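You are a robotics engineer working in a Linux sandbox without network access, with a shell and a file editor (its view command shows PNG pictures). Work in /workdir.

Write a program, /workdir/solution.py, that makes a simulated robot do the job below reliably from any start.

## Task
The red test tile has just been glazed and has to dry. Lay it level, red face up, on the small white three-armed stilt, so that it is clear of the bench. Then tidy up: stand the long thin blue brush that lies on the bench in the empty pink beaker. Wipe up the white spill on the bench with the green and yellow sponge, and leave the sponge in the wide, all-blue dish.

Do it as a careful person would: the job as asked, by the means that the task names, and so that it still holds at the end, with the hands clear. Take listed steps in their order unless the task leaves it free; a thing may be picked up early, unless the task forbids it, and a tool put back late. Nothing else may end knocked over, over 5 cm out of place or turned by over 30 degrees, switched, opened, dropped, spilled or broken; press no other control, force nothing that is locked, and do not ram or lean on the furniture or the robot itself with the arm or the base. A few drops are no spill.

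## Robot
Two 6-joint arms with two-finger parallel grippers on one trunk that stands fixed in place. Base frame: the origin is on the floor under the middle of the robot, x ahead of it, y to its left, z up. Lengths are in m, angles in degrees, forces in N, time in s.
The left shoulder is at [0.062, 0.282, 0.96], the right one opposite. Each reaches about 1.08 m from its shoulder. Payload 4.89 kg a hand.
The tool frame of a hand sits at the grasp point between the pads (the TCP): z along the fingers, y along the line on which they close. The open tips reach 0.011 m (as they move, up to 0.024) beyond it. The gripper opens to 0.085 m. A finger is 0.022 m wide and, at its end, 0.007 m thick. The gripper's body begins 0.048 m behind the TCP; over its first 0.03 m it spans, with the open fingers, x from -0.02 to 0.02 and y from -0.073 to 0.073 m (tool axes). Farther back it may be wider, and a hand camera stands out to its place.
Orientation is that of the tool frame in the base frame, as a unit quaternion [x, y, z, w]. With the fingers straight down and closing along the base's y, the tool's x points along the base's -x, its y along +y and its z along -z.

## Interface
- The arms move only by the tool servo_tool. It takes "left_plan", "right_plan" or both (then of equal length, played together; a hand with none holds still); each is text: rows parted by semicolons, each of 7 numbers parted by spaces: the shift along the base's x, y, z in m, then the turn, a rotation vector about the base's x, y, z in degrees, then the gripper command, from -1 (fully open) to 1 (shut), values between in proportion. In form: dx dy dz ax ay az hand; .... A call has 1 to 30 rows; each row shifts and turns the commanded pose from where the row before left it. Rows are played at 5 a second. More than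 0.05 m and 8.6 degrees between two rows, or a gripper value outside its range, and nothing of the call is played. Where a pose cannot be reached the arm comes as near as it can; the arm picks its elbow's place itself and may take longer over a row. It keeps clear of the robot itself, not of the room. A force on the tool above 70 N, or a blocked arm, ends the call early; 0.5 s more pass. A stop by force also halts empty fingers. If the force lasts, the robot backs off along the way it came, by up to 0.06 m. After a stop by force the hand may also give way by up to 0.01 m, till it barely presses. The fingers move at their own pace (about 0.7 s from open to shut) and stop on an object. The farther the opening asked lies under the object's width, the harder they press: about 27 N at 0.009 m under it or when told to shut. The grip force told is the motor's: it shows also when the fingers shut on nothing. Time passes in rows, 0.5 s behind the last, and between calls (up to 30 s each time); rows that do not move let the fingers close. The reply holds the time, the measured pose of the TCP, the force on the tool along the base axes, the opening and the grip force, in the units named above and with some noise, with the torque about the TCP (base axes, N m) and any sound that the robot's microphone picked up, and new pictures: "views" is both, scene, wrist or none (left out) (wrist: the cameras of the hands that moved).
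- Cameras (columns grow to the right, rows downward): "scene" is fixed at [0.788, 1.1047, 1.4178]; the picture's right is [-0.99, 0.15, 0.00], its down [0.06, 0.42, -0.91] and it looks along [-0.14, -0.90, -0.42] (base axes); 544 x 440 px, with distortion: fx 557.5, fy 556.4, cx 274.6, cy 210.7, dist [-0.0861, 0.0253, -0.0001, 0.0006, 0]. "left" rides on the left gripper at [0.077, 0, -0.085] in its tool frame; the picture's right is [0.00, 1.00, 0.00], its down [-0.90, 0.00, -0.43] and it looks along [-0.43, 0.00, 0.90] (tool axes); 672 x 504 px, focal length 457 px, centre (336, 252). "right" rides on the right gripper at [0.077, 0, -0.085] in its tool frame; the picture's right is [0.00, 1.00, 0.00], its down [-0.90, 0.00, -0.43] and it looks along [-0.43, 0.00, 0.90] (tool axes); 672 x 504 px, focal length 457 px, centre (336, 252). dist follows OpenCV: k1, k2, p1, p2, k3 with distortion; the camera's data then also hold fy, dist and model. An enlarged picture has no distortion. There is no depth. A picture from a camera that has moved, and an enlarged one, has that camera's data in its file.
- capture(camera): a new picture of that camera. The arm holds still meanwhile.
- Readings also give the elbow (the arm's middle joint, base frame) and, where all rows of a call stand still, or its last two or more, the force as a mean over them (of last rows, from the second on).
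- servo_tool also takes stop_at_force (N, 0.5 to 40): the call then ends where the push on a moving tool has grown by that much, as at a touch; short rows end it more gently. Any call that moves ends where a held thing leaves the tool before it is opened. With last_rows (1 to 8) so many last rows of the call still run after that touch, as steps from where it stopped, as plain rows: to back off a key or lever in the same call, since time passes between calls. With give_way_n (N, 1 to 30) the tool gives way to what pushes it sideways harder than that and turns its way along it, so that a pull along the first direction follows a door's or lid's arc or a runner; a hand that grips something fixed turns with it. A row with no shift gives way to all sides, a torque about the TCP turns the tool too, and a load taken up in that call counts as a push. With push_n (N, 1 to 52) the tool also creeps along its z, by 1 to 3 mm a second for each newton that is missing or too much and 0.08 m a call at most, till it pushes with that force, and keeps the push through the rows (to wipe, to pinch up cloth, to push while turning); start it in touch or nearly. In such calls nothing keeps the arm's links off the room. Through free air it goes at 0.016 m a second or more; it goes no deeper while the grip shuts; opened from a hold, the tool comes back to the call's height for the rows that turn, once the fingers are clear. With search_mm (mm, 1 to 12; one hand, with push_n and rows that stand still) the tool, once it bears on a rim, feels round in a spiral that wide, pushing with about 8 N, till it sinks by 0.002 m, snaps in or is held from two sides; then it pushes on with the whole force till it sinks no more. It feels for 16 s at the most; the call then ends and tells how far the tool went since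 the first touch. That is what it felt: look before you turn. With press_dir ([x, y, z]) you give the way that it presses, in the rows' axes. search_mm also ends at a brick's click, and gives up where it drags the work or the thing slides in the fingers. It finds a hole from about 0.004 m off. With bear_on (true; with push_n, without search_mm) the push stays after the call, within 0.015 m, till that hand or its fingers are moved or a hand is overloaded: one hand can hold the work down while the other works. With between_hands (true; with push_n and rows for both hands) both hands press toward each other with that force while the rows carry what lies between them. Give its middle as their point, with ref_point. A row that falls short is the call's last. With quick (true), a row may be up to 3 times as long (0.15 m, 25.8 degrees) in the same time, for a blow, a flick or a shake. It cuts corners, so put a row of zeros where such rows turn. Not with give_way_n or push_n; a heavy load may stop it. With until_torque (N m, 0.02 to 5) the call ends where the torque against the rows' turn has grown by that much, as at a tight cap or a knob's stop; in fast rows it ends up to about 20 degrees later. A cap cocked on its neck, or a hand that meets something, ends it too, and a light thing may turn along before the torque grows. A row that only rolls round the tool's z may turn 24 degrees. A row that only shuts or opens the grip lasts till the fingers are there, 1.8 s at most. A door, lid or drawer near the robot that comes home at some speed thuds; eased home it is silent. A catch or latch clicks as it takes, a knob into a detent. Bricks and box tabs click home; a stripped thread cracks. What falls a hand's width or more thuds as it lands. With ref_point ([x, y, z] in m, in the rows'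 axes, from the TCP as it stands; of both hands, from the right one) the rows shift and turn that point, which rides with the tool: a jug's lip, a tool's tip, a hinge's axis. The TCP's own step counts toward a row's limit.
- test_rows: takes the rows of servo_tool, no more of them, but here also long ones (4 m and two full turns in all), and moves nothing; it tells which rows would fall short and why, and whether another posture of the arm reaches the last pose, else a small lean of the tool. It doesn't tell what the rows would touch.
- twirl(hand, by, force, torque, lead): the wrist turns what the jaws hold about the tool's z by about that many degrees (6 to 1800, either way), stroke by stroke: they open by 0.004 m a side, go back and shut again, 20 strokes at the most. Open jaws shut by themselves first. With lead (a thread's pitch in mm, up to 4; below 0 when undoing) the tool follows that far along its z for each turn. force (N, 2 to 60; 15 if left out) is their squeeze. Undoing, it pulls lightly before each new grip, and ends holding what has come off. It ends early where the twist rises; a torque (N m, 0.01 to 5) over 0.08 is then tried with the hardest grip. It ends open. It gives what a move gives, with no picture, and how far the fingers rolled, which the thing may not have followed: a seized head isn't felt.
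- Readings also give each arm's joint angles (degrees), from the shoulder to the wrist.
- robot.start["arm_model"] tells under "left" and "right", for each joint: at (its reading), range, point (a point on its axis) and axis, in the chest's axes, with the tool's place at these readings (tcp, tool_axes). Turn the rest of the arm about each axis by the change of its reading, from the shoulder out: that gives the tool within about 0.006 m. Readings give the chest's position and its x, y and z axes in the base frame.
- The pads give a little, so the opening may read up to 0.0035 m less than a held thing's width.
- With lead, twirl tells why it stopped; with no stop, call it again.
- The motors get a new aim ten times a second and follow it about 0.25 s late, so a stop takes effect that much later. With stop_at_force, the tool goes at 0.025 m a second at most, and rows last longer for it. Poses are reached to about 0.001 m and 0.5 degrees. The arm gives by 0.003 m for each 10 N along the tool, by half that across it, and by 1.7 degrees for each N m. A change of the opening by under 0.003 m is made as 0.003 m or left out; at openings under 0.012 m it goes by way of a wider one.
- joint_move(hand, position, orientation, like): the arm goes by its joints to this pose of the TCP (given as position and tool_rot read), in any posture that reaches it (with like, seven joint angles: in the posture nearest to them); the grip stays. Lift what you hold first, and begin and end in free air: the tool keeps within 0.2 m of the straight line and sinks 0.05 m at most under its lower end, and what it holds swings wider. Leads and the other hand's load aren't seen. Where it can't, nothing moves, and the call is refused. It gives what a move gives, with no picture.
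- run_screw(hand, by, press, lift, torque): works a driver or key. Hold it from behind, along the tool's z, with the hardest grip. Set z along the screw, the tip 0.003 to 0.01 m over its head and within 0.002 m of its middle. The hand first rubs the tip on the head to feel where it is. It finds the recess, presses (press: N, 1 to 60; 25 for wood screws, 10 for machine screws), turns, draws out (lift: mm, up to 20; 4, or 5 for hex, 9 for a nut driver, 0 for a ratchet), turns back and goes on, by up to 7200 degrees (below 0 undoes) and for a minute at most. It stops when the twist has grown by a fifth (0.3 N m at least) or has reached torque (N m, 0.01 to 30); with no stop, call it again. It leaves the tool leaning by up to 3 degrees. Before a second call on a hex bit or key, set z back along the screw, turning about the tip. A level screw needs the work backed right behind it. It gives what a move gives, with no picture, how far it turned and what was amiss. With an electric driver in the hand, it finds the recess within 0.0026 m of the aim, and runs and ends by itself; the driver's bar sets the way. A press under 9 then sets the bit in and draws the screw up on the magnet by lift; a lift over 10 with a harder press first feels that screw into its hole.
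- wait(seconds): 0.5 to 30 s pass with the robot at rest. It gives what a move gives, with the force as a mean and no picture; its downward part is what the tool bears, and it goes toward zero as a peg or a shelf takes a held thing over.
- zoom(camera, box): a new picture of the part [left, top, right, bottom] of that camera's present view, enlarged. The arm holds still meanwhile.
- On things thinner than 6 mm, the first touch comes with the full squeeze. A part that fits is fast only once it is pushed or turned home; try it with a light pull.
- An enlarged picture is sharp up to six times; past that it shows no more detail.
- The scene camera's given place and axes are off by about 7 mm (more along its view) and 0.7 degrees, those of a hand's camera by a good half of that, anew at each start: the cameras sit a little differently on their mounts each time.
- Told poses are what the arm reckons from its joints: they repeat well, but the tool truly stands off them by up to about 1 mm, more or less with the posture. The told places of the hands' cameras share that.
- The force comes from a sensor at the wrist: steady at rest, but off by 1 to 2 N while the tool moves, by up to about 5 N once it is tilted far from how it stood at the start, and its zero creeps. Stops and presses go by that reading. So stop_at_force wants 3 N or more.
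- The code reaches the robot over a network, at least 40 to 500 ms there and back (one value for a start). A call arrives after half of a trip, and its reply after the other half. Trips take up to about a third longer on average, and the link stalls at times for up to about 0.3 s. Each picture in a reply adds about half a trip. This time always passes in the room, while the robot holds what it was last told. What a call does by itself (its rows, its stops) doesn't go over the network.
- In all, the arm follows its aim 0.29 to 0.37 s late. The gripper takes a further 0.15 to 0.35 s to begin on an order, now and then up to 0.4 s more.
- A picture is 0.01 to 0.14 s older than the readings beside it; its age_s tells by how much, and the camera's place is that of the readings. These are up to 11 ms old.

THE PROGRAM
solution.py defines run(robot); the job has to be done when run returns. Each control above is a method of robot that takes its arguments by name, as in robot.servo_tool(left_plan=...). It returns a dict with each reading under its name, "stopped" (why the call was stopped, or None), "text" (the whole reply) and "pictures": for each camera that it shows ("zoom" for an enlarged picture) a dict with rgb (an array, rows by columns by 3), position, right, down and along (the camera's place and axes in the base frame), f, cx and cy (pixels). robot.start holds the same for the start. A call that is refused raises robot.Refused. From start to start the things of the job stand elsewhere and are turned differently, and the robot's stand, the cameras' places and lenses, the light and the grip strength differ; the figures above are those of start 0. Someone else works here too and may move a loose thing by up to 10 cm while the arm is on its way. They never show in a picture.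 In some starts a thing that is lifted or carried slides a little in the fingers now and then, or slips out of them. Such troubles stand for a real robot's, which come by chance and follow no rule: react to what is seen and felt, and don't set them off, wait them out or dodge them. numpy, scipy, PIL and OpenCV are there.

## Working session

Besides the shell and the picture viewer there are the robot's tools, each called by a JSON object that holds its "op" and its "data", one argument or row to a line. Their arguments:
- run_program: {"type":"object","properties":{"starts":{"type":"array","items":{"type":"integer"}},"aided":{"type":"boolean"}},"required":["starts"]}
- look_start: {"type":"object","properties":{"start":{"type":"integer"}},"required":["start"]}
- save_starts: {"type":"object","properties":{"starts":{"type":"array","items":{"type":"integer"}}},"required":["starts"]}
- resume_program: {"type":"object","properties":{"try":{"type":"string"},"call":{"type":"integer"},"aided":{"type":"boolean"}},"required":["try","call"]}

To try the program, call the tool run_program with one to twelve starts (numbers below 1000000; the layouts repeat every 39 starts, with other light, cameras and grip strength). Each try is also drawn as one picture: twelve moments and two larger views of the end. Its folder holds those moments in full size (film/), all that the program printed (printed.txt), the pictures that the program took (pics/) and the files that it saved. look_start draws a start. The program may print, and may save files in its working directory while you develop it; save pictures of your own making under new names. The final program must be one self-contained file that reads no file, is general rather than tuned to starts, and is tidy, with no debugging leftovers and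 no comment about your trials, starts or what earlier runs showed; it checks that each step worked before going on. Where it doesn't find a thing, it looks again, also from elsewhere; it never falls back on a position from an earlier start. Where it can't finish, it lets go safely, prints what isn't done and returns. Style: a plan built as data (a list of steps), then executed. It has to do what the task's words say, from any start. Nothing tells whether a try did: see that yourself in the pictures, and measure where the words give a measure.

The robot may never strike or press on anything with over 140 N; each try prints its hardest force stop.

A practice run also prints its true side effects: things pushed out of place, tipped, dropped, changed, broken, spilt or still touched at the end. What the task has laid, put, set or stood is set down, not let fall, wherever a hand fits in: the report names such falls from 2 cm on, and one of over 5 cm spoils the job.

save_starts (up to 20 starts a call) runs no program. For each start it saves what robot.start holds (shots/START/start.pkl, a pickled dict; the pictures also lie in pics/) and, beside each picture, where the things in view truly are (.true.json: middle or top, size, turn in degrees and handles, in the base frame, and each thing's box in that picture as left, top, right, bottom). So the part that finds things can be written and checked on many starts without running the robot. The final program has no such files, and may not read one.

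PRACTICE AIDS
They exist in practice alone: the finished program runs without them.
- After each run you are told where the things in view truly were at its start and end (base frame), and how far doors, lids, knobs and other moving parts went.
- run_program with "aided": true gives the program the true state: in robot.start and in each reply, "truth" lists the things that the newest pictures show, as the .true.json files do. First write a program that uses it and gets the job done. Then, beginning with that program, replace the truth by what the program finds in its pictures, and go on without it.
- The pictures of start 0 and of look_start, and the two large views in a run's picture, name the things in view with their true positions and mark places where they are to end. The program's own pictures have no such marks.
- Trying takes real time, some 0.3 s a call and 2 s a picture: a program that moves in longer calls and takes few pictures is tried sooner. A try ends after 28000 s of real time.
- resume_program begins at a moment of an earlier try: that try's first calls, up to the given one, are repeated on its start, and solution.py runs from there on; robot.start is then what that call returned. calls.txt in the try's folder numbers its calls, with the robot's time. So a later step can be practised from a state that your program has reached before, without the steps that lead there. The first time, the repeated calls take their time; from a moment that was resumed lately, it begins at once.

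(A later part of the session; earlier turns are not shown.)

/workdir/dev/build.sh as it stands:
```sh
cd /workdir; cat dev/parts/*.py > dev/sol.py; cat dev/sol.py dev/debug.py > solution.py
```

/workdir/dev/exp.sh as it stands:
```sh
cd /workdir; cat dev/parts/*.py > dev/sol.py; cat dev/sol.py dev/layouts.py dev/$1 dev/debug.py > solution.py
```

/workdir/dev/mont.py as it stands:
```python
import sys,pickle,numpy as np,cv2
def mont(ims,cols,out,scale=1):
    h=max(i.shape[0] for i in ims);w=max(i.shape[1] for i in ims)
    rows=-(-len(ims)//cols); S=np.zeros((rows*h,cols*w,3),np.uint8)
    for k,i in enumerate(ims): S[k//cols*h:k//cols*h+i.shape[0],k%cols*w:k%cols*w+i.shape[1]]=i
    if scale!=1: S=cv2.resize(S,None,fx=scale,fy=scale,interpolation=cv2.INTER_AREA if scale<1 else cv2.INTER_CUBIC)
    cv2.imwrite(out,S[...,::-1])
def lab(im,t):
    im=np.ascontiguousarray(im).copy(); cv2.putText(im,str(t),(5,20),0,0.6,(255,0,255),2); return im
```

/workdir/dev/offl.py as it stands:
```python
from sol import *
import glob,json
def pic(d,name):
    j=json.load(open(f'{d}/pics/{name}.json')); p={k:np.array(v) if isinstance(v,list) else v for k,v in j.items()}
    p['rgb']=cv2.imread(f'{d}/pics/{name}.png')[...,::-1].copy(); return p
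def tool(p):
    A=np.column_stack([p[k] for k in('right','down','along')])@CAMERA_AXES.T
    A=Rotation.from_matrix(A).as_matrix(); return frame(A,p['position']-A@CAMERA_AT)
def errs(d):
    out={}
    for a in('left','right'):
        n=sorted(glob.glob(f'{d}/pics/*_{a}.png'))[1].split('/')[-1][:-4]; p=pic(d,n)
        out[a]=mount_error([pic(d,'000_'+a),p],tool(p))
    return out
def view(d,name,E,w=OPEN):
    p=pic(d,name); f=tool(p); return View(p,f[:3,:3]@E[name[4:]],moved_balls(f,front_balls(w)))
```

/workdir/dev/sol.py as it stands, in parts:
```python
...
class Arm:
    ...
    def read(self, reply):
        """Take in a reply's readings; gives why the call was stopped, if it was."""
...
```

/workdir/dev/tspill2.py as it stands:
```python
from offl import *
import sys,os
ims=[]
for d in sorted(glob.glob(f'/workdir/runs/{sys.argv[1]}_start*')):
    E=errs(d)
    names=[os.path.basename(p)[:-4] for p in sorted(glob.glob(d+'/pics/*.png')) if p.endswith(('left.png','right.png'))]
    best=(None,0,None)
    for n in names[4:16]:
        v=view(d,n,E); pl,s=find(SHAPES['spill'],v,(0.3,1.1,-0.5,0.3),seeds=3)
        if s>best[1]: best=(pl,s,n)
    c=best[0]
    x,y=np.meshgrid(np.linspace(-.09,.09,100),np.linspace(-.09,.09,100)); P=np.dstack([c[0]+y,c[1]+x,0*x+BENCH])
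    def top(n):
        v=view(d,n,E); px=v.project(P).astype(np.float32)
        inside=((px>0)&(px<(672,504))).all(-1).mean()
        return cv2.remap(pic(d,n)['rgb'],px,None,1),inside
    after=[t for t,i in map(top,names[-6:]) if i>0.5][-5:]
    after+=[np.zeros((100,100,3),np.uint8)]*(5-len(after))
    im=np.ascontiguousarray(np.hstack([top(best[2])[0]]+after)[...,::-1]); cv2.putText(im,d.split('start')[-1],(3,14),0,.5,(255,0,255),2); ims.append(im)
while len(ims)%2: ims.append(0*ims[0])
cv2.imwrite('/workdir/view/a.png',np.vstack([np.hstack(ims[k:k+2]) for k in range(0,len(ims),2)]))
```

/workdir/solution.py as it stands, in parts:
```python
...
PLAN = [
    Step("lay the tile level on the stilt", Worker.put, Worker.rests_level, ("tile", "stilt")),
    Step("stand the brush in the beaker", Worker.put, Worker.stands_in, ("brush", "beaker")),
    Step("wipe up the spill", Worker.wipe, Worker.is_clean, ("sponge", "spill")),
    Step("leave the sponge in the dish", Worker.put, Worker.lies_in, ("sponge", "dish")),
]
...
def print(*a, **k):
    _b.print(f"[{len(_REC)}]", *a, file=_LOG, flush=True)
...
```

```bash
cd /workdir/dev && cat parts/60_worker.py
```

```text
# ---------------------------------------------------------------- the work

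JOB_THINGS = ("tile", "stilt", "brush", "beaker", "sponge", "dish", "spill")
BYSTANDERS = ("pan", "plaque")


def disc(place, radius, cell, height=0.0):
    """Points that fill a level disc round a place."""
    span = np.arange(-radius, radius + cell / 2, cell)
    points = grid(span + place[0], span + place[1], (BENCH + height,))
    return points[apart(points, place) <= radius]


def some(points, count=17):
    return points[np.linspace(0, len(points) - 1, count).astype(int)]


class Worker:
    def __init__(self, robot):
        self.robot, self.world, self.lookout = robot, World(), Lookout(robot)
        self.arms = self.left, self.right = Arm(robot, "left"), Arm(robot, "right")
        self.finished, self.last_seen = set(), np.zeros(3)
        self.stain, self.whiteness = None, None
        self.reaches = Counter()

    @property
    def clock(self):
        return max(arm.clock for arm in self.arms)

    # ---- getting about

    def go(self, arm, pose):
        """Take a hand to a pose. Close to the beaker it goes in short steps, with a glance before each."""
        if travel_cost(arm.pose, pose) < 0.002:
            return
        for _ in range(4):
            route = self.world.route(arm.linkage, arm.pose, pose, arm.front, arm.load)
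            if route is not None:
                break
        else:
            raise Trouble("there is no free way for the arm")
        for via in route:
            leg = line(arm.pose, via, int(travel_cost(arm.pose, via) / 0.05) + 2)
            for index in np.flatnonzero(self.world.beaker_margin(leg[1:], arm.front) < 0.02):
                if index:
                    arm.move(leg[index])
                if self.beaker_has_moved():
                    raise Trouble("the beaker has been moved")
            arm.move(via)

    def park(self, arm):
        self.go(arm, np.array([0.38, 0.47 * arm.linkage.side, 1.25, 0, 0, 0]))

    def travel(self, arm, pose):
        """Take one hand to a pose, with the other out of its way."""
        if self.lookout.sighting is None:
            self.beaker_has_moved()
        self.park(self.right if arm is self.left else self.left)
        self.go(arm, pose)

    # ---- looking

    def beaker_has_moved(self):
        """Glance at the beaker with the fixed camera, and note its place."""
        before = self.world.places.get("beaker")
        if before is None:
            return False
        self.world.note("beaker", "beaker", self.lookout.follow(before))
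        return apart(self.world.places["beaker"], before) > 0

    def get_bearings(self):
        """Calibrate the hand cameras and find the extruder, which tells where all fittings are."""
        for arm, y in ((self.left, 0.14), (self.right, -0.14)):
            pictures = [self.robot.start["pictures"][arm.name]]
            self.travel(arm, np.array([0.48, y, 1.24, 0, 0, 0]))
            arm.mount_error = mount_error(pictures + [arm.picture()], arm.frame)
        shape = SHAPES["extruder"]
        for arm, y, yaw in ((self.right, -0.13, 0), (self.right, -0.3, 15), (self.left, 0.05, -15)):
            self.travel(arm, np.array([0.5, y, 1.22, yaw, 15, 0]))
            place, score = find(shape, arm.view(), (0.5, 1.3, -0.5, 0.2), seeds=4)
            if score > shape.enough:
                break
        else:
            raise Trouble("the bench's machines are not to be seen")
        for _ in range(2):
            ahead = min(place[0] - 0.24, self.right.pose[0] + 0.16)
            self.travel(self.right, np.array([ahead, place[1], 1.14, 0, 15, 0]))
            closer, score = find(shape, self.right.view(), around(place, 0.3), seeds=4)
            place = closer if score > shape.enough else place
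        self.world.anchor = place

    def view_of(self, points, reach, arms=None, **options):
        """A view of some points, by that one of the arms which can see them best."""
        arms = arms or [arm for arm in self.arms if arm.load] or self.arms
        options = [(*best_viewpoint(self.world, arm, some(points), reach, **options), arm) for arm in arms]
        pose, _, arm = max(options, key=lambda option: option[1])
        if pose is None:
            raise Trouble("no hand can get a view")
        self.travel(arm, pose)
        return arm.view()

    def view_from_near(self, arm, points, near, **options):
        """A view by an arm that stays close to the pose that it is to work from."""
        level = arm.load and arm.load.name != "brush"
        attitudes = near[3:] + grid((0, -20, 20), (0,) if level else (0, -15, 15, -30, 30, -45, 45), (0,))
        return self.view_of(points, 0.2, [arm], near=near, attitudes=attitudes, **options)

    def outline_of(self, name):
        """The points that a camera has to see to find a thing."""
        return located(self.world.frame(name), np.vstack([probe.less for probe in self.world.shape(name).probes]))

    def spot(self, view, name, area):
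        """Note where a thing is if it shows in a view, even in part; tells whether it does.

        A fit at the known place is given up only for a clearly better one elsewhere.
        """
        shape, view = self.world.shape(name), view.lowered(self.world.seat(name)[1])
        near, _ = refit(shape, view, self.world.places[name])
        fit = fit_in_sight(shape, view, near)
        look, place, score = recognise(name, view, area)
        if score > shape.enough:
            lead = fit_in_sight(SHAPES[look], view, place) - fit
            if fit <= shape.enough or lead > min(8 * apart(place, near), 0.08):
                self.world.note(name, look, place)
                return True
        if fit > shape.enough:
            self.world.note(name, self.world.looks[name], near)
        return fit > shape.enough

    def survey(self, wanted, everywhere=False):
        """Look over the bench patch by patch, and then again from elsewhere, till all wanted is found."""
        if self.world.anchor is None:
            self.get_bearings()
        x0, x1, y0, y1 = self.world.area
        patches = grid(np.linspace(x0, x1, 5)[1::2], np.linspace(y0, y1, 9)[1::2], (0,))
        order = patches[:, 1] + 0.1 * patches[:, 0] if everywhere else apart(patches, self.last_seen)
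        eyes = [[] for _ in patches]
        scores = {name: SHAPES[name].enough for name in (*wanted, *BYSTANDERS) if name not in self.world.places}
        for index in np.tile(np.argsort(order), 3):
            if all(name in self.world.places for name in wanted) and (all(eyes) or not everywhere):
                return
            points = disc(patches[index], 0.17, 0.04, 0.01)
            view = self.view_of(points[distance(points, self.world.fittings()) > 0.005], 0.42, unlike=eyes[index])
            eyes[index].append(view.eye)
            for name in scores:
                look, place, score = recognise(name, view, self.world.area)
                if score > scores[name]:
                    self.world.note(name, look, place)
                    scores[name] = score
        missing = [name for name in wanted if name not in self.world.places]
        if missing:
            raise Trouble(f"the {' and the '.join(missing)} can't be found")

    def forget(self, name):
        self.last_seen = self.world.places.pop(name)

    def locate(self, name, view, arm=None):
        """Bring a thing's place up to date from a view, else from round about; tells how far it was off."""
        before = self.world.places[name]
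        area, unseen, eyes = around(before, 0.22), disc(before, 0.13, 0.03), [view.eye]
        for other in set(self.world.places) - self.finished - {name, "spill"}:
            if self.world.looks[other] in SHAPES and apart(self.world.places[other], before) < 0.2:
                self.spot(view, other, area)
        while not self.spot(view, name, area):
            if len(eyes) > 3:
                self.forget(name)
                raise Trouble(f"the {name} is no longer where it was")
            if arm and arm.load:
                view = self.view_from_near(arm, unseen, arm.pose, subject=name, unlike=eyes)
            else:
                view = self.view_of(unseen, 0.33, subject=name, unlike=eyes)
            eyes.append(view.eye)
        return float(apart(self.world.places[name], before)) if len(eyes) == 1 else np.inf

    def look_at(self, name, reach=0.25):
        return self.view_of(self.outline_of(name), reach, subject=name)

    def recheck(self, name):
        return self.locate(name, self.look_at(name))

    # ---- taking hold

    def choose_grip(self, name, goals, handlings=HANDLINGS):
        """An arm and a grip; the more often a hand has reached for the thing, the more the choice varies."""
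        chance = 0.01 * max(self.reaches[name] - 3, 0)
        return best_grip(self.world, self.arms, name, grips_of(handlings[name]), goals, chance)

    def hold(self, name, bases):
        """The arm that holds a thing in such a way that it can take it to each of the bases."""
        looked = False
        for tries_left in range(12, 0, -1):
            self.survey(bases)
            for arm in self.arms:
                if arm.load and arm.load.name == name:
                    return arm
            self.survey([name])
            choice = self.choose_grip(name, [goal_at(base, self.world.places[base]) for base in bases])
            if choice and (self.world.looks[name] == name or tries_left <= 4):
                self.pick(name, *choice)
            elif looked:
                self.bring_closer(name, (0.6, self.world.places[bases[-1]][1] / 3))
            else:
                self.recheck(bases[-1])
                self.recheck(name)
                looked = True
        raise Trouble(f"no good grip on the {name} was found")

    def bring_closer(self, name, near):
        """Get a thing to an open place that both arms reach, lifted or else drawn there, and the right way up."""
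        look = self.world.looks[name]
        if look in STANDING and (self.recheck(name) > 0.015 or self.world.looks[name] != look):
            return
        if look == "sponge upturned":
            goals = [goal_on_end(open_place(self.world, name, near, margin=0.08), end) for end in (1, -1)]
        else:
            goals = [goal_at("bench", open_place(self.world, name, near))]
        for goal in goals:
            choice = self.choose_grip(name, [goal]) or self.choose_grip(name, [goal], CRAMPED_HANDLINGS)
            if choice:
                if self.pick(name, *choice):
                    self.lower(choice[0], goal)
                return
        if name != "sponge":
            raise Trouble(f"the {name} is out of reach")
        nudge = look in STANDING and best_nudge(self.world, self.arms, name)
        if nudge:
            self.push_over(*nudge)
        else:
            self.draw_out(name)
        self.recheck(name)

    def draw_out(self, name):
        """Pinch the sponge low down and draw it along the bench into the open."""
        arm, _, entry, _, _ = best_pull(self.world, self.arms, name)
        if self.locate(name, self.view_from_near(arm, self.outline_of(name), entry, subject=name)) > 0.02:
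            return
        arm, opening, entry, pose, end = best_pull(self.world, [arm], name)
        heading = (end - pose)[:3] / apart(pose, end)
        arm.set_opening(opening)
        self.travel(arm, entry)
        if arm.touch(pose, force=10, stride=0.004) and arm.pose[2] > pose[2] + 0.006:
            raise Trouble(f"the fingers met something on their way to the {name}")
        if not self.world.is_caught(name) or self.tug(arm, shifted(pose, 0.07 * heading)):
            self.trail(arm, name, end)
            retreat = np.linalg.norm((entry - pose)[:3])
        else:
            self.haul(arm, name, end, heading)
            retreat = 0.06
        self.world.places[name] = self.world.places[name] + (*(arm.pose - pose)[:2], 0)
        arm.set_opening(opening)
        arm.move(backed(arm.pose, retreat), stride=0.008)
        arm.set_opening(OPEN)

    def trail(self, arm, name, end):
        """Draw the loose sponge along with its leading edge eased off the bench, lest it trip over it."""
        arm.set_opening(1.35 * self.world.body(name)[4])
        rise = headroom(self.world, arm, name, end) * UP
        if not arm.glide(shifted(arm.pose, rise), 0.004):
            arm.glide(shifted(end, rise), 0.008)
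        arm.glide(shifted(arm.pose, -rise), 0.004)

    def tug(self, arm, goal):
        """Try to free the caught sponge by a firm grip on its whole width; tells whether it came."""
        arm.set_opening(0.016)
        return arm.squeeze > 20 and not arm.glide(goal, 0.005) and arm.squeeze > 15 and arm.drag < 12

    def haul(self, arm, name, end, heading):
        """Shut the fingers on an edge of the caught sponge and draw it free.

        Held so, it rears up against the fingers, which therefore lean back before they let go.
        """
        arm.set_opening(0)
        sink = (0.002 - tip_height(end, 0)) * UP
        arm.move(shifted(arm.pose, sink), stride=0.002)
        if "left the tool" in (arm.glide(shifted(end, sink), 0.004) or ""):
            arm.glide(shifted(end, sink), 0.004)
        arm.move(leaning_back(self.world, arm, name, shifted(arm.pose, -sink), heading), stride=0.01)
        arm.set_opening(0.02)

    def push_over(self, arm, start, end):
        arm.set_opening(0)
        self.travel(arm, shifted(start, 0.035 * UP))
        if not arm.touch(start, stride=0.004):
            arm.touch(end, force=8, stride=0.004)
        arm.move(shifted(arm.pose, 0.05 * UP), stride=0.012)
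        arm.set_opening(OPEN)

    def pick(self, name, arm, grip):
        """Grip a thing and lift it; False if it turns out to lie elsewhere, so that the grip is to be chosen anew."""
        handling, look = grip.handling, self.world.looks[name]
        pose, room = room_to_grip(self.world, arm, name, grip)
        self.reaches[name] += 1
        arm.set_opening(OPEN)
        for close in (False, True):
            hover = backed(pose, grip.standoff)
            if close:
                arm.set_opening(handling.approach)
                self.travel(arm, hover)
            view = arm.view() if close else self.view_from_near(arm, self.outline_of(name), hover, subject=name)
            moved, earlier = self.locate(name, view), pose
            pose, room = room_to_grip(self.world, arm, name, grip)
            changed = moved > 0.015 or abs(pose[3] - earlier[3]) > 12 or self.world.looks[name] != look
            if changed or room < TIGHT_ROOM or self.world.is_caught(name):
                return False
        arm.move(backed(pose, grip.standoff))
        self.reach_down(arm, pose, name)
        arm.set_opening(handling.asked)
        arm.load = Load(name, np.linalg.inv(arm.frame) @ self.world.frame(name), handling.width)
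        self.forget(name)
        if not arm.holding or abs(arm.width - handling.width) > (0.012 if handling.asked else 0.0045):
            arm.load = None
            raise Trouble(f"the fingers missed the {name}")
        arm.move(shifted(arm.pose, 0.025 * UP), stride=0.005)
        arm.check_load()
        self.reaches[name] = 0
        return True

    def reach_down(self, arm, pose, name):
        """Bring the open fingers round a thing; for a thin one, they feel for the bench first."""
        tips = tip_height(pose, arm.opening)
        thin = tips < 0.008
        stop = shifted(pose, (0.004 - tips) * UP) if thin else pose
        if arm.touch(stop, stride=0.004):
            if arm.pose[2] > max(pose[2], stop[2]) + 0.003:
                raise Trouble(f"the fingers met something on their way to the {name}")
            pose = shifted(arm.pose, max(tips, 0.001) * UP) if thin else arm.pose
        elif thin and arm.touch(shifted(pose, -(tips + 0.003) * UP), stride=0.001):
            pose[2] = np.clip(arm.pose[2] + tips, pose[2] - 0.0015, pose[2] + 0.002)
        arm.move(pose, stride=0.003)

    # ---- putting down

    def pose_for(self, arm, goal):
        poses, room = room_to_put(self.world, arm, arm.load, goal)
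        if room.max() < TIGHT_ROOM:
            raise Trouble(f"the {arm.load.name} can't be put down as it is held")
        merit = np.minimum(room, AMPLE_ROOM) - 0.02 * travel_cost(poses, arm.pose)
        return poses[np.argmax(merit - (room < min(room.max(), 0.012)))]

    def put(self, name, base):
        """Take a thing to its base, which is looked at once more just before it is set down."""
        arm = self.hold(name, [base])
        for _ in range(4):
            goal = goal_at(base, self.world.places[base])
            hover = shifted(self.pose_for(arm, goal), goal.hover * UP)
            if self.locate(base, self.view_from_near(arm, self.outline_of(base), hover, subject=base), arm) < 0.02:
                return self.lower(arm, goal_at(base, self.world.places[base]))
        raise Trouble(f"the {base} is not seen in the same place twice")

    def lower(self, arm, goal):
        """Set the load down by touch, let go and draw back."""
        name = arm.load.name
        self.travel(arm, shifted(self.pose_for(arm, goal), goal.hover * UP))
        arm.check_load()
        pose = self.pose_for(arm, goal)
        arm.move(shifted(pose, goal.hover * UP))
        if goal.base == "beaker" and self.beaker_has_moved():
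            raise Trouble("the beaker has been moved")
        blocked = arm.touch(shifted(pose, 0.01 * UP), stride=0.005)
        met = blocked or arm.touch(shifted(pose, -0.004 * UP), force=3, stride=0.001)
        if blocked or (goal.base == "stilt" and not met) or (goal.base == "beaker" and self.beaker_has_moved()):
            arm.move(shifted(pose, goal.hover * UP), stride=0.01)
            raise Trouble(f"the {name} did not come down on the {goal.base} as it should")
        place = place_of(arm.frame @ arm.load.frame @ goal.stance)
        arm.set_opening(0.075 if name == "sponge" else min(arm.width + 0.022, OPEN))
        arm.load = None
        self.world.note(name, goal.look or self.world.looks[name], place)
        release = arm.pose
        arm.move(backed(release, goal.retreat), stride=0.012)
        arm.set_opening(OPEN)
        for _ in range(3):
            if name != "sponge" or goal.look or not self.clings(arm, name):
                break
            self.strip_off(arm, release)

    def clings(self, arm, name):
        """Whether the sponge has come up with the open hand, which makes it look too large."""
        shape, cell = self.world.shape(name), 0.002
        top = self.world.seat(name)[1] + shape.height
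        _, amount = arm.view().plan_view(shape.colour, around(self.world.places[name], 0.1), top, cell)
        return np.sum(amount > 0.3) * cell ** 2 > 1.7 * SPONGE[0] * SPONGE[1]

    def strip_off(self, arm, pose):
        """Take the hand back down to a pose, and draw each finger sideways off what clings to it."""
        above, aside = arm.pose, 0.007 * arm.frame[:3, 1]
        arm.touch(pose, stride=0.005)
        for goal in [shifted(arm.pose, side * aside) for side in (1, -1, 0)]:
            arm.touch(goal, stride=0.003)
        arm.move(above, stride=0.012)

    def free_hands(self):
        """After trouble: draw the hands back, set down what they still hold, and open them."""
        for arm in self.arms:
            arm.settle()
            if arm.holding:
                arm.glide(shifted(arm.pose, 0.02 * UP), 0.005)
                self.lower(arm, goal_at("bench", open_place(self.world, arm.load.name, arm.pose)))
            else:
                if arm.load:
                    self.last_seen, arm.load = arm.pose, None
                arm.set_opening(min(arm.width + 0.02, OPEN))
                if arm.pose[2] < BENCH + 0.1:
                    arm.glide(backed(arm.pose, 0.05), 0.01)
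                arm.set_opening(OPEN)

    # ---- wiping

    def see_stain(self):
        """Look at the whole of the spill's place, and note the points that are white."""
        unseen = disc(self.world.places["spill"], 0.075, 0.002)
        unseen = unseen[distance(unseen, self.world.solids(("spill", "bench"))) > 0.01]
        count, stain, eyes = len(unseen), [], []
        while len(unseen) > 0.03 * count and len(eyes) < 4:
            loaded = [arm for arm in self.arms if arm.load]
            view = (self.view_from_near(loaded[0], unseen, loaded[0].pose, unlike=eyes) if loaded
                    else self.view_of(unseen, 0.28, unlike=eyes))
            eyes.append(view.eye)
            white = np.min([view.sample("white", unseen + 0.0015 * way) for way in circle(1, 0, 4)[1]], 0)
            if self.whiteness is None:
                self.whiteness = np.nanpercentile(white, 85)
            stain.append(unseen[white > 0.55 * self.whiteness])
            unseen = unseen[np.isnan(white)]
        self.stain = np.vstack(stain)

    def wipe(self, name, base):
        """Press the sponge on the bench and take it to and fro over what is still white."""
        self.survey([base])
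        if self.stain is None:
            self.see_stain()
        arm = self.hold(name, [base, "dish"])
        for overshoot in (0.02, 0.01, 0.0):
            way, room = wiping_way(self.world, arm, self.stain, overshoot)
            if room > LEAST_ROOM:
                break
        else:
            raise Trouble("there is no room to wipe")
        self.travel(arm, shifted(way[0], 0.02 * UP))
        arm.check_load()
        arm.touch(shifted(way[0], -0.006 * UP), force=6)
        sunk = arm.pose[2] - way[0, 2]
        for pose in way[1:]:
            arm.move(shifted(pose, sunk * UP), stride=0.012)
        arm.move(shifted(arm.pose, 0.03 * UP), stride=0.008)

    # ---- checking the results

    def rests_level(self, name, base):
        """Seen from two sides, the tile is level, clear of the bench and over the stilt's middle."""
        views = [self.look_at(name, 0.18)]
        self.locate(name, views[0])
        views.append(self.view_of(self.outline_of(name), 0.18, subject=name, unlike=[views[0].eye]))
        guess = self.world.frame(name)
        seen, score = fit_in_space(SHAPES[name], views, guess, guess, (0.002, 0.002, 0.002, 2, 2, 2))
        height, off = seen[2, 3] - BENCH, apart(seen[:3, 3], self.world.places[base])
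        tilt = np.degrees(np.arccos(min(seen[2, 2], 1)))
        return score > 0.4 and height > 0.001 and tilt < 8 and off < 0.012

    def stands_in(self, name, base):
        """Seen from above, the blue handle shows in the mouth of the beaker."""
        view = self.look_at(base)
        self.locate(base, view)
        mouth = disc(self.world.places[base], BEAKER_RADIUS - 0.005, 0.001, BEAKER_HEIGHT)
        if np.sum(view.sample("blue", mouth) > 0.3) > 40:
            return True
        self.forget(name)
        return False

    def is_clean(self, name, base):
        self.see_stain()
        return len(self.stain) < 5

    def lies_in(self, name, base):
        view = self.look_at(name)
        self.locate(name, view)
        self.spot(view, base, around(self.world.places[base], 0.2))
        return apart(self.world.places[name], self.world.places[base]) < 0.02


# ---------------------------------------------------------------- the plan

@dataclass
class Step:
    aim: str
    action: callable
    check: callable
    things: tuple
    attempts: int = 8
    seconds: float = 900


PLAN = [
    Step("lay the tile level on the stilt", Worker.put, Worker.rests_level, ("tile", "stilt")),
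    Step("stand the brush in the beaker", Worker.put, Worker.stands_in, ("brush", "beaker")),
    Step("wipe up the spill", Worker.wipe, Worker.is_clean, ("sponge", "spill")),
    Step("leave the sponge in the dish", Worker.put, Worker.lies_in, ("sponge", "dish")),
]


def attempt(action, *arguments):
    """Run an action; gives whether it went without trouble, and its result."""
    try:
        return True, action(*arguments)
    except Trouble as trouble:
        print(f"Trouble: {trouble}.")
        return False, None


def carry_out(worker, step):
    """Work at a step till its check confirms it; tells whether it did."""
    worker.finished -= set(step.things)
    deadline = worker.clock + step.seconds
    for _ in range(step.attempts):
        smooth, _ = attempt(step.action, worker, *step.things)
        if smooth:
            smooth, confirmed = attempt(step.check, worker, *step.things)
            if confirmed:
                return True
        if not smooth:
            attempt(worker.free_hands)
        if worker.clock > deadline:
            break
    attempt(worker.free_hands)
    return False


def run(robot):
    worker = Worker(robot)
    attempt(worker.survey, JOB_THINGS, True)
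    for step in PLAN:
        if not carry_out(worker, step):
            print(f"Not done: {step.aim}.")
        elif step.action is Worker.put:
            worker.finished |= set(step.things)
    for arm in worker.arms:
        attempt(worker.park, arm)
```

```bash
cd /workdir/dev && cat t4029b.py; sed -n 95,125p ../runs/050_start4029/calls.txt | cut -c1-200; cat ../runs/050_start4029/printed.txt; cat parts/40_arm.py
```

```text
from tplan import *
for i,n,b,p in((12,'brush','beaker',(0.966,0.079,-92.)),(19,'tile','stilt',(0.925,-0.031,47.))):
    w=setup(i); W=w.world; W.places['tile']=W.places['stilt']; W.places[n]=np.array(p); t=time.time()
    goal=goal_at("bench", open_place(W,n,(0.6,W.places[b][1]/3)))
    print(w.choose_grip(n,[goal]), end=' '); a,g=w.choose_grip(n,[goal],CRAMPED_HANDLINGS)
    print(a.name,pose_of(g.frame).round(3).tolist(),room_to_grip(W,a,n,g)[1],round(time.time()-t,1))
print(w.choose_grip('sponge',[goal],CRAMPED_HANDLINGS))
95 146.6 s wait
96 146.8 s capture
97 149.6 s servo_tool
98 149.8 s zoom
99 151.8 s servo_tool
100 152.9 s wait
101 153.1 s capture
102 153.7 s zoom
103 157.9 s servo_tool
104 159.0 s wait
105 159.2 s capture
106 162.0 s wait
107 163.8 s servo_tool
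108 165.8 s servo_tool
109 166.9 s wait
110 167.8 s zoom
111 172.1 s servo_tool
112 173.2 s wait
113 173.4 s capture
114 173.7 s zoom
115 176.8 s servo_tool
116 178.0 s wait
117 178.1 s capture
118 181.1 s wait
119 182.3 s wait
120 183.1 s zoom
121 185.6 s servo_tool
122 186.8 s wait
123 186.9 s capture
124 187.3 s zoom
125 191.3 s servo_tool
Trouble: the brush is out of reach.
Trouble: the brush is out of reach.
Trouble: the brush is out of reach.
Trouble: the brush is out of reach.
Trouble: the brush is out of reach.
Trouble: the brush is out of reach.
Trouble: the brush is out of reach.
Trouble: the brush is out of reach.
Not done: stand the brush in the beaker.
# ---------------------------------------------------------------- moving an arm

@dataclass
class Load:
    """A held thing: its frame in the tool's, and the opening read when it was gripped."""
    name: str
    frame: np.ndarray
    width: float
    lost: bool = False


class Arm:
    def __init__(self, robot, name):
        self.robot, self.name = robot, name
        self.linkage = Linkage(1 if name == "left" else -1)
        self.opening, self.load, self.mount_error = OPEN, None, np.zeros(3)
        self.read(robot.start)

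    def read(self, reply):
        """Take in a reply's readings; gives why the call was stopped, if it was."""
        axes = Rotation.from_quat(reply[f"{self.name}_tool_rot"]).as_matrix()
        self.frame = frame(axes, reply[f"{self.name}_position"])
        self.pose = self.linkage.poses(self.frame)
        self.width = reply[f"{self.name}_grip_width"]
        self.squeeze = reply[f"{self.name}_finger_force"]
        self.drag = np.hypot(*reply[f"{self.name}_contact_force"][:2])
        self.clock = reply["clock"]
        if self.load and "left the tool" in (reply["stopped"] or ""):
            self.load.lost = True
        return reply["stopped"]

    @property
    def front(self):
        return front_balls(self.width, self.load)

    @property
    def holding(self):
        if self.load is None or self.load.lost:
            return False
        return self.squeeze > 1.5 if self.load.name == "sponge" else self.width > max(self.load.width - 0.004, 0.003)

    def play(self, poses, **options):
        frames = hand_frame(np.vstack([self.pose, poses]))
        turns = Rotation.from_matrix(frames[1:, :3, :3] @ np.swapaxes(frames[:-1, :3, :3], 1, 2))
        rows = np.column_stack([np.diff(frames[:, :3, 3], axis=0), turns.as_rotvec(degrees=True),
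                                np.full(len(poses), 1 - 2 * self.opening / OPEN)])
        plan = ";".join(" ".join(f"{value:.5f}" for value in row) for row in rows)
        try:
            return self.read(self.robot.servo_tool(**{f"{self.name}_plan": plan}, **options))
        except self.robot.Refused as refusal:
            raise Trouble(f"a move was refused ({refusal})") from refusal

    def glide(self, goal, stride, **options):
        """Go straight to a pose by so much a row; gives why the arm stopped, if it did."""
        count = np.inf
        while True:
            way, before = np.abs(goal - self.pose), count
            count = int(max(np.linalg.norm(way[:3]) / stride, way[3:].sum() / min(250 * stride, 8))) + 1
            if count > before - 10:
                return "it makes no headway"
            stopped = self.play(line(self.pose, goal, count + 1)[1:31], **options)
            if stopped or count <= 30:
                return stopped

    def move(self, goal, stride=None, **options):
        for _ in range(2):
            stopped = self.glide(goal, stride or (0.022 if self.load else 0.04), **options)
            if stopped:
                break
            if travel_cost(self.pose, goal) < 0.015:
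                return
        raise Trouble(f"the {self.name} hand did not get to its pose ({stopped or 'it fell short'})")

    def touch(self, goal, force=4, stride=0.0015):
        """Creep toward a pose till the hand meets something; tells whether it did."""
        stopped = self.glide(goal, stride, stop_at_force=force)
        if stopped and "force" not in stopped:
            raise Trouble(f"the {self.name} hand was stopped ({stopped})")
        return bool(stopped)

    def set_opening(self, opening):
        if opening != self.opening:
            self.opening = opening
            self.play([self.pose] * 3)

    def settle(self):
        self.read(self.robot.wait(seconds=0.5))

    def check_load(self):
        self.settle()
        if not self.holding:
            raise Trouble(f"the {self.load.name} has slipped out")

    def picture(self):
        self.settle()
        return self.robot.capture(camera=self.name)["pictures"][self.name]

    def view(self):
        return View(self.picture(), self.frame[:3, :3] @ self.mount_error, moved_balls(self.frame, self.front))


def front_balls(opening, load=None):
    """Balls that fill the fingers and what they hold, in the tool frame."""
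    carried = [moved_balls(load.frame, LOAD_BALLS[load.name])] if load else []
    return np.vstack([finger_balls(opening), *carried])
```

```bash
cd /workdir/dev && cat > exp_n.py <<'EOF'

_real = run
def run(robot):
    rows = ";".join(["0 0 0 0 0 0 -1"] * 5)
    r = robot.servo_tool(right_plan=rows, left_plan=rows)
    pics = {c: robot.capture(camera=c)["pictures"][c] for c in ("scene", "left", "right")}
    robot.start = dict(r, pictures=pics)
    del PLAN[0]
    _real(robot)
EOF
sh exp.sh exp_n.py; python t4029b.py; tail -5 ../solution.py
```

```text
None left [0.03, -0.007, 0.027, 180.0, 0.0, -19.0] 0.0050820521712303165 1.8
None right [-0.001, 0.002, 0.026, -0.0, 10.0, -5.0] 0.01259233826331528 0.5
None
    except Exception:
        print(_tb.format_exc()); _b.print(_tb.format_exc().splitlines()[-1])
    finally:
        print('calls', len(_REC), 'pics', sum(r[0] == 'capture' for r in _REC), 'real %.0f cpu %.0f' % (_time.time() - t, _time.process_time() - c), 'clock', [r[2].get('clock') for r in _REC if 'clock' in r[2]][-1:])
        _pickle.dump(_REC, open('rec.pkl', 'wb'))
```

{"op": "resume_program", "data": {
  "try": "050_start4029",
  "call": 112
}}

```text
start 4029: the program ran to its end; ended at 615 s after 243 calls; force stops 0; side effects: none; picture: runs/051_start4029/film.png
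truly, at the start (base frame, m): glaze test tile middle [0.785, -0.08, 0.884], turned -7.0 degrees; kiln stilt middle [0.701, -0.01, 0.884], turned 169.0 degrees; underglaze brush middle [0.97, 0.139, 0.884], turned -92.0 degrees; bisque beaker middle [0.809, 0.404, 0.932], turned 95.0 degrees; sponge middle [0.86, 0.078, 0.896]; stoneware dish middle [0.878, -0.417, 0.895], turned -71.0 degrees
truly, at the end (base frame, m): glaze test tile middle [0.71, -0.011, 0.892], turned 15.0 degrees; kiln stilt middle [0.701, -0.01, 0.884], turned 169.0 degrees; underglaze brush middle [0.812, 0.377, 0.973], turned -92.0 degrees; bisque beaker middle [0.809, 0.404, 0.932], turned 95.0 degrees; sponge middle [0.88, -0.418, 0.907]; stoneware dish middle [0.878, -0.417, 0.895], turned -71.0 degrees
truly, parts that move: clay extruder ram slides from 0 (shut) to 75 (open) mm: -0 at the start, -0 to -0 on the way, -0 at the end; clay bench stamps drawer slides from 0 (shut) to 317 (open) mm: 0 at the start, 0 to 0 on the way, 0 at the end; clay extruder lever turns from 0 (shut) to 70 (open) degrees: -0 at the start, -0 to -0 on the way, -0 at the end; tile press lever turns from 0 (shut) to 70 (open) degrees: -0 at the start, -0 to -0 on the way, -0 at the end; tile press ram slides from 0 (shut) to 60 (open) mm: -0 at the start, -0 to -0 on the way, -0 at the end; clay bench cloths drawer slides from 0 (shut) to 317 (open) mm: 0 at the start, 0 to 0 on the way, 0 at the end; banding wheel top turns from 0 (shut) to 360 (open) degrees: -0 at the start, -0 to -0 on the way, -0 at the end; clay bench sponges drawer slides from 0 (shut) to 317 (open) mm: 0 at the start, 0 to 0 on the way, 0 at the end
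```

View /workdir/runs/051_start4029/film.png

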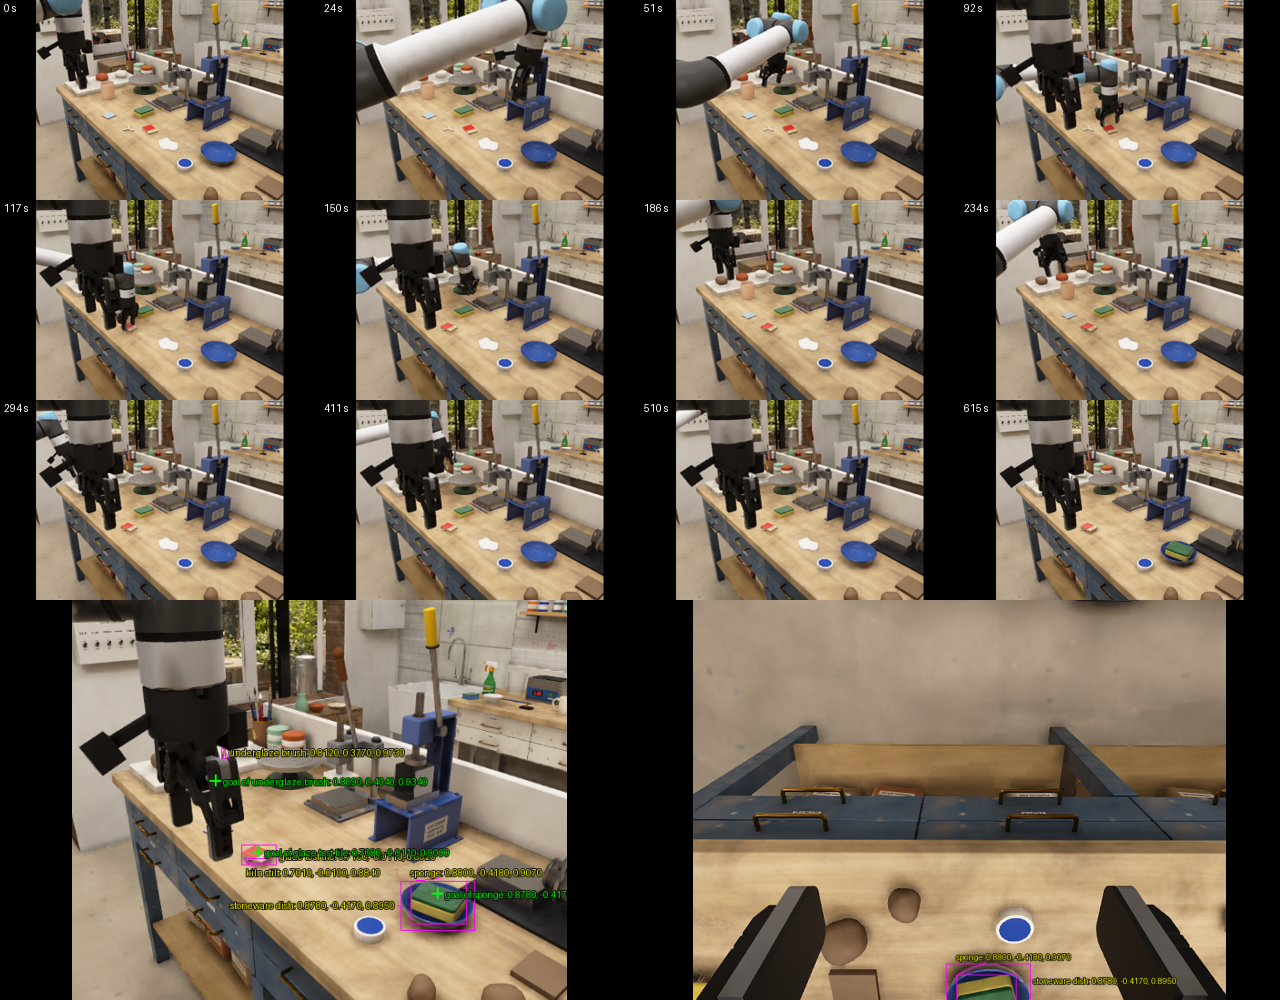

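```bash
cd /workdir/runs/051_start4029 && cat printed.txt; ls; cut -c1-170 log.txt | head -80
```

```text
calls.txt
film
film.png
log.txt
pics
printed.txt
rec.pkl
solution.py
[106] Trouble: the stilt can't be found.
[123] pick ['brush'] False
[123] bring_closer ['brush']   [-0.124, 0.26, 1.75]
[138] pick ['brush'] True
[151] bring_closer ['brush']   [-0.123, 0.264, 1.0]
[165] pick ['brush'] True
[203] pick ['sponge'] True
[243] calls 243 pics 52 real 1380 cpu 52 clock [615.3]
```

```bash
cd /workdir/dev && cat parts/00_head.py; grep -n -i "stilt" parts/20_vision.py parts/30_world.py
```

```text
"""Tile onto the stilt, brush into the beaker, spill wiped up, sponge into the dish.

Everything is found in the pictures of the hand cameras. Moves are planned against a
model of the arms and of the bench machines, and contacts are made by touch.
Lengths are in m and angles in degrees. A hand pose is (x, y, z, yaw, pitch, roll); a
place on the bench is (x, y, yaw).
"""
from collections import Counter
from copy import copy
from dataclasses import dataclass, field

import cv2
import numpy as np
from scipy import ndimage
from scipy.sparse.csgraph import dijkstra
from scipy.spatial.transform import Rotation

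BENCH = 0.88
OPEN = 0.085
CAMERA_AT = np.array([0.077, 0.0, -0.085])
CAMERA_AXES = np.array([(0.0, 1.0, 0.0), (-0.903, 0.0, -0.429), (-0.429, 0.0, 0.903)]).T
UP = np.array([0.0, 0.0, 1.0])

TILE = (0.070, 0.050, 0.009)
SPONGE, SCOURER = (0.090, 0.060, 0.032), 0.007
STANDING = {"sponge on edge": (SPONGE[0], SPONGE[1]), "sponge on end": (SPONGE[1], SPONGE[0])}
STILT_HEIGHT = 0.008
BRUSH_LENGTH, BRUSH_RADIUS = 0.200, 0.0035
BEAKER_RADIUS, BEAKER_HEIGHT, BEAKER_FLOOR = 0.0435, 0.104, 0.008
DISH_RADIUS, DISH_HEIGHT, DISH_FLOOR = 0.072, 0.030, 0.010


class Trouble(Exception):
    """A step did not go as planned and has to be taken up again."""


parts/20_vision.py:134:def stilt_probes():
parts/20_vision.py:136:                  STILT_HEIGHT, 3, closed=False)
parts/20_vision.py:226:    "stilt": Shape(stilt_probes(), "white", STILT_HEIGHT, 0.007, range(0, 120, 8), width=0.022, enough=0.6),
parts/30_world.py:41:    "stilt": post(0, 0, 0.031, STILT_HEIGHT),
parts/30_world.py:53:SEATS = {"tile": ("stilt", STILT_HEIGHT), "sponge": ("dish", DISH_FLOOR)}
parts/30_world.py:149:        gaps = distance(middles * (1, 1, 0) + BENCH * UP, self.solids(("bench", "stilt", "dish")))
```

```bash
cd /workdir/dev && sed -n 55,100p ../runs/050_start4029/calls.txt | cut -c1-80 | tr '\n' ';'; ls ../runs/050_start4029/pics | grep png | head -70 | tr '\n' ' '; cat pics.py
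```

```text
55 92.4 s wait;56 92.6 s capture;57 93.8 s servo_tool;58 96.0 s servo_tool;59 98.2 s servo_tool;60 99.5 s servo_tool;61 101.5 s servo_tool;62 103.5 s servo_tool;63 104.7 s wait;64 104.8 s zoom;65 106.8 s servo_tool;66 108.0 s wait;67 108.1 s capture;68 108.5 s zoom;69 110.3 s servo_tool;70 111.4 s wait;71 112.5 s servo_tool;72 113.7 s servo_tool;73 116.9 s servo_tool;74 118.9 s servo_tool;75 120.7 s servo_tool;76 122.5 s servo_tool;77 122.7 s zoom;78 124.5 s servo_tool;79 125.7 s wait;80 125.8 s capture;81 126.2 s zoom;82 129.6 s servo_tool;83 130.8 s wait;84 130.9 s capture;85 132.0 s zoom;86 135.2 s servo_tool;87 136.3 s wait;88 136.5 s capture;89 136.8 s zoom;90 139.5 s servo_tool;91 140.7 s wait;92 140.8 s capture;93 142.9 s zoom;94 145.5 s servo_tool;95 146.6 s wait;96 146.8 s capture;97 149.6 s servo_tool;98 149.8 s zoom;99 151.8 s servo_tool;100 152.9 s wait;000_left.png 000_right.png 000_scene.png 004_left.png 010_right.png 013_right.png 017_right.png 020_right.png 024_right.png 028_right.png 032_right.png 037_right.png 042_right.png 047_right.png 052_left.png 053_zoom.png 058_left.png 059_zoom.png 064_left.png 066_zoom.png 070_left.png 080_zoom.png 083_left.png 084_zoom.png 095_zoom.png 099_left.png 100_zoom.png 103_left.png 104_zoom.png 108_left.png 109_zoom.png 113_left.png 114_zoom.png 117_left.png 120_zoom.png 123_left.png 124_zoom.png 128_left.png 134_zoom.png 137_left.png 138_zoom.png 142_left.png 145_zoom.png 149_left.png 150_zoom.png 155_left.png 158_zoom.png 161_left.png 162_zoom.png 166_left.png 169_zoom.png 172_left.png 173_zoom.png 177_left.png 180_zoom.png 183_left.png 184_zoom.png 188_left.png 191_zoom.png 194_left.png 195_zoom.png 199_left.png 202_zoom.png 205_left.png 206_zoom.png 210_left.png 215_zoom.png 218_left.png 219_zoom.png 224_right.png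 import sys,glob,cv2,numpy as np,json
from mont import *
d=glob.glob(f'/workdir/runs/*{sys.argv[1]}')[-1]; lo,hi=int(sys.argv[2]),int(sys.argv[3])
fs=[f for f in sorted(glob.glob(d+'/pics/*.png')) if lo<=int(f.split('/')[-1][:3])<=hi and 'zoom' not in f]
ims=[lab(cv2.resize(cv2.imread(f)[...,::-1],(672,504)),f.split('/')[-1][:-4]) for f in fs]
cols=int(sys.argv[4]) if sys.argv[4:] else 4
mont(ims,cols,'/workdir/view/rec.png',min(1,2/cols))
```

```bash
cd /workdir/dev && python pics.py 050_start4029 52 104 3; sed -n 120,145p parts/20_vision.py
```

```text
def circle(radius, height, count=24):
    outward = turn(2, np.arange(count) * 360 / count)[:, :, 0]
    return outward * radius + UP * height, outward


def tile_probes():
    top = TILE[2]
    label = line((-0.022, -0.006, top), (-0.022, 0.006, top), 7)
    bare = outline(rectangle(-0.035, -0.010, 0.025), top, 5, closed=False)
    return [edge("red", 4, *outline(rectangle(-0.0105, 0.0345, 0.0243), top, 5), (0.0007, 0.002, 0.004)),
            edge("light", 1, *bare, (0.0015, 0.003)),
            Probe("light", 1, np.vstack([label + (0.007, 0, 0), label - (0.007, 0, 0)]), np.vstack([label, label]))]


def stilt_probes():
    arm = outline([(0.007, -0.0035), (0.030, -0.0035), (0.030, 0.0035), (0.007, 0.0035)],
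                  STILT_HEIGHT, 3, closed=False)
    arms = [np.vstack([part @ turn(2, angle).T for angle in (0, 120, 240)]) for part in arm]
    return [edge("white", 1, *arms, (0.002, 0.0035), (0.003, 0.006)),
            edge("light", 1, *arms, (0.001, 0.002, 0.0035), (0.001, 0.002, 0.004))]


def brush_probes():
    """The blue handle runs from the -x end to the dark ferrule; the bristles are at +x."""
    def across(colour, weight, start, end, count):
        axis = np.tile(line((start, 0, BRUSH_RADIUS), (end, 0, BRUSH_RADIUS), count), (2, 1))
```

View /workdir/view/rec.png

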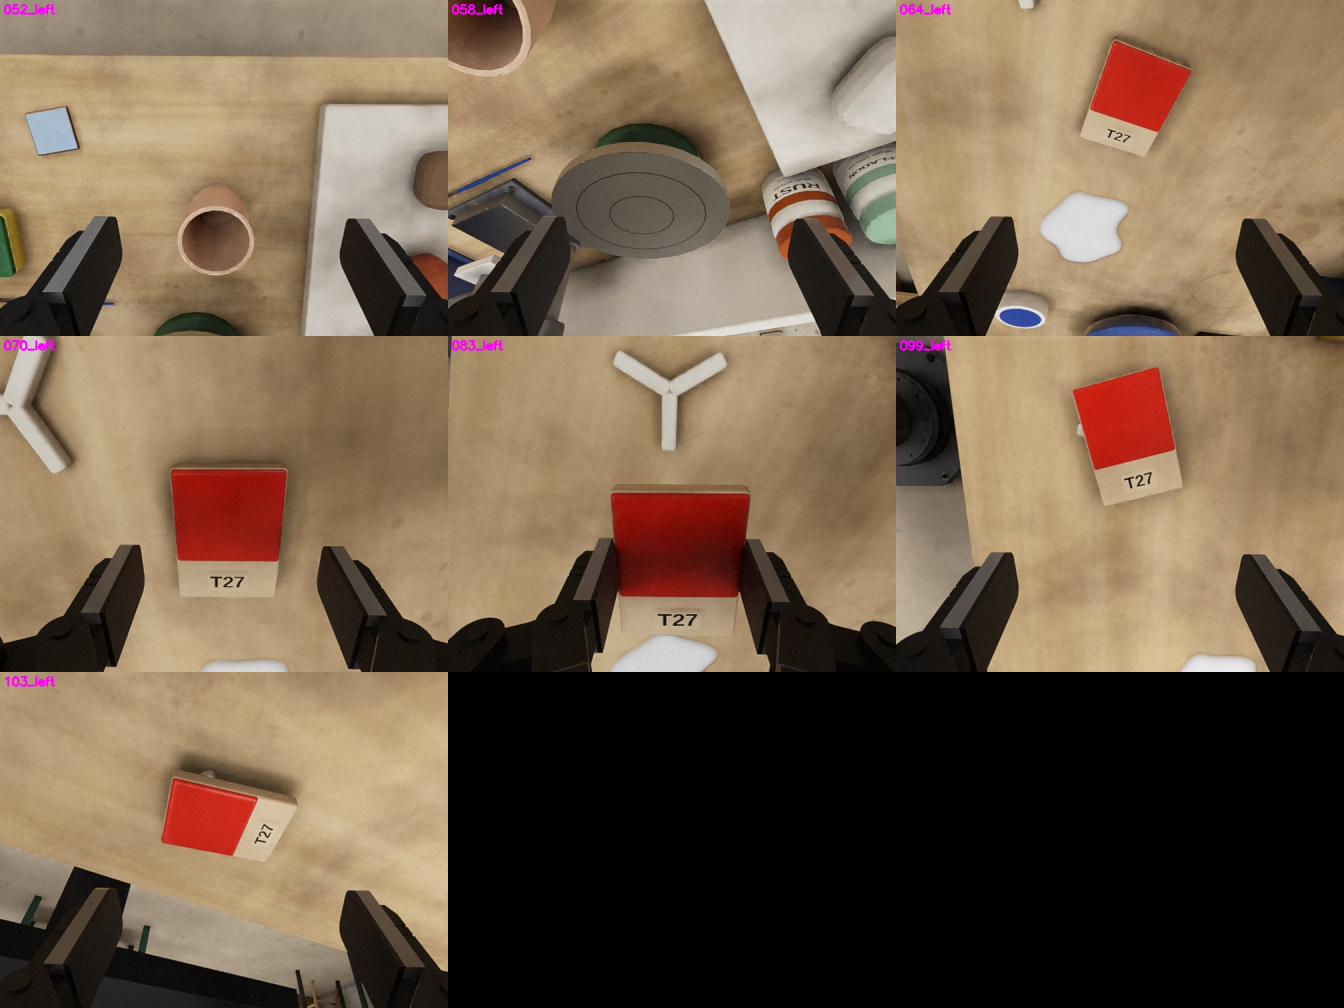

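```bash
cd /workdir && sh dev/build.sh && cp dev/sol.py solution.py && cp dev/sol.py dev/sol_052.py && python - <<'EOF'
import ast,re,collections
src=open('solution.py').read(); t=ast.parse(src)
print(len(src.splitlines()),'lines; longest',max(map(len,src.splitlines())))
names=collections.Counter(re.findall(r'[A-Za-z_]\w*',src))
defs=[n.name for n in ast.walk(t) if isinstance(n,(ast.FunctionDef,ast.ClassDef))]
for n in t.body:
    if isinstance(n,ast.Assign):
        defs+=[x.id for tt in n.targets for x in ast.walk(tt) if isinstance(x,ast.Name)]
    if isinstance(n,(ast.Import,ast.ImportFrom)): defs+=[a.asname or a.name for a in n.names]
print('unused',[d for d in defs if names[d]<2 and not d.startswith('__')])
print([l for l in src.splitlines() if re.search(r'truth|open\(|pickle|debug|trial|start \d|layout',l)])
print([l.strip() for l in src.splitlines() if 'print(' in l])
EOF
cd dev && python tspill2.py 050 | tail -15
```

```text
1760 lines; longest 120
unused ['run']
[]
['print(f"Trouble: {trouble}.")', 'print(f"Not done: {step.aim}.")']
```

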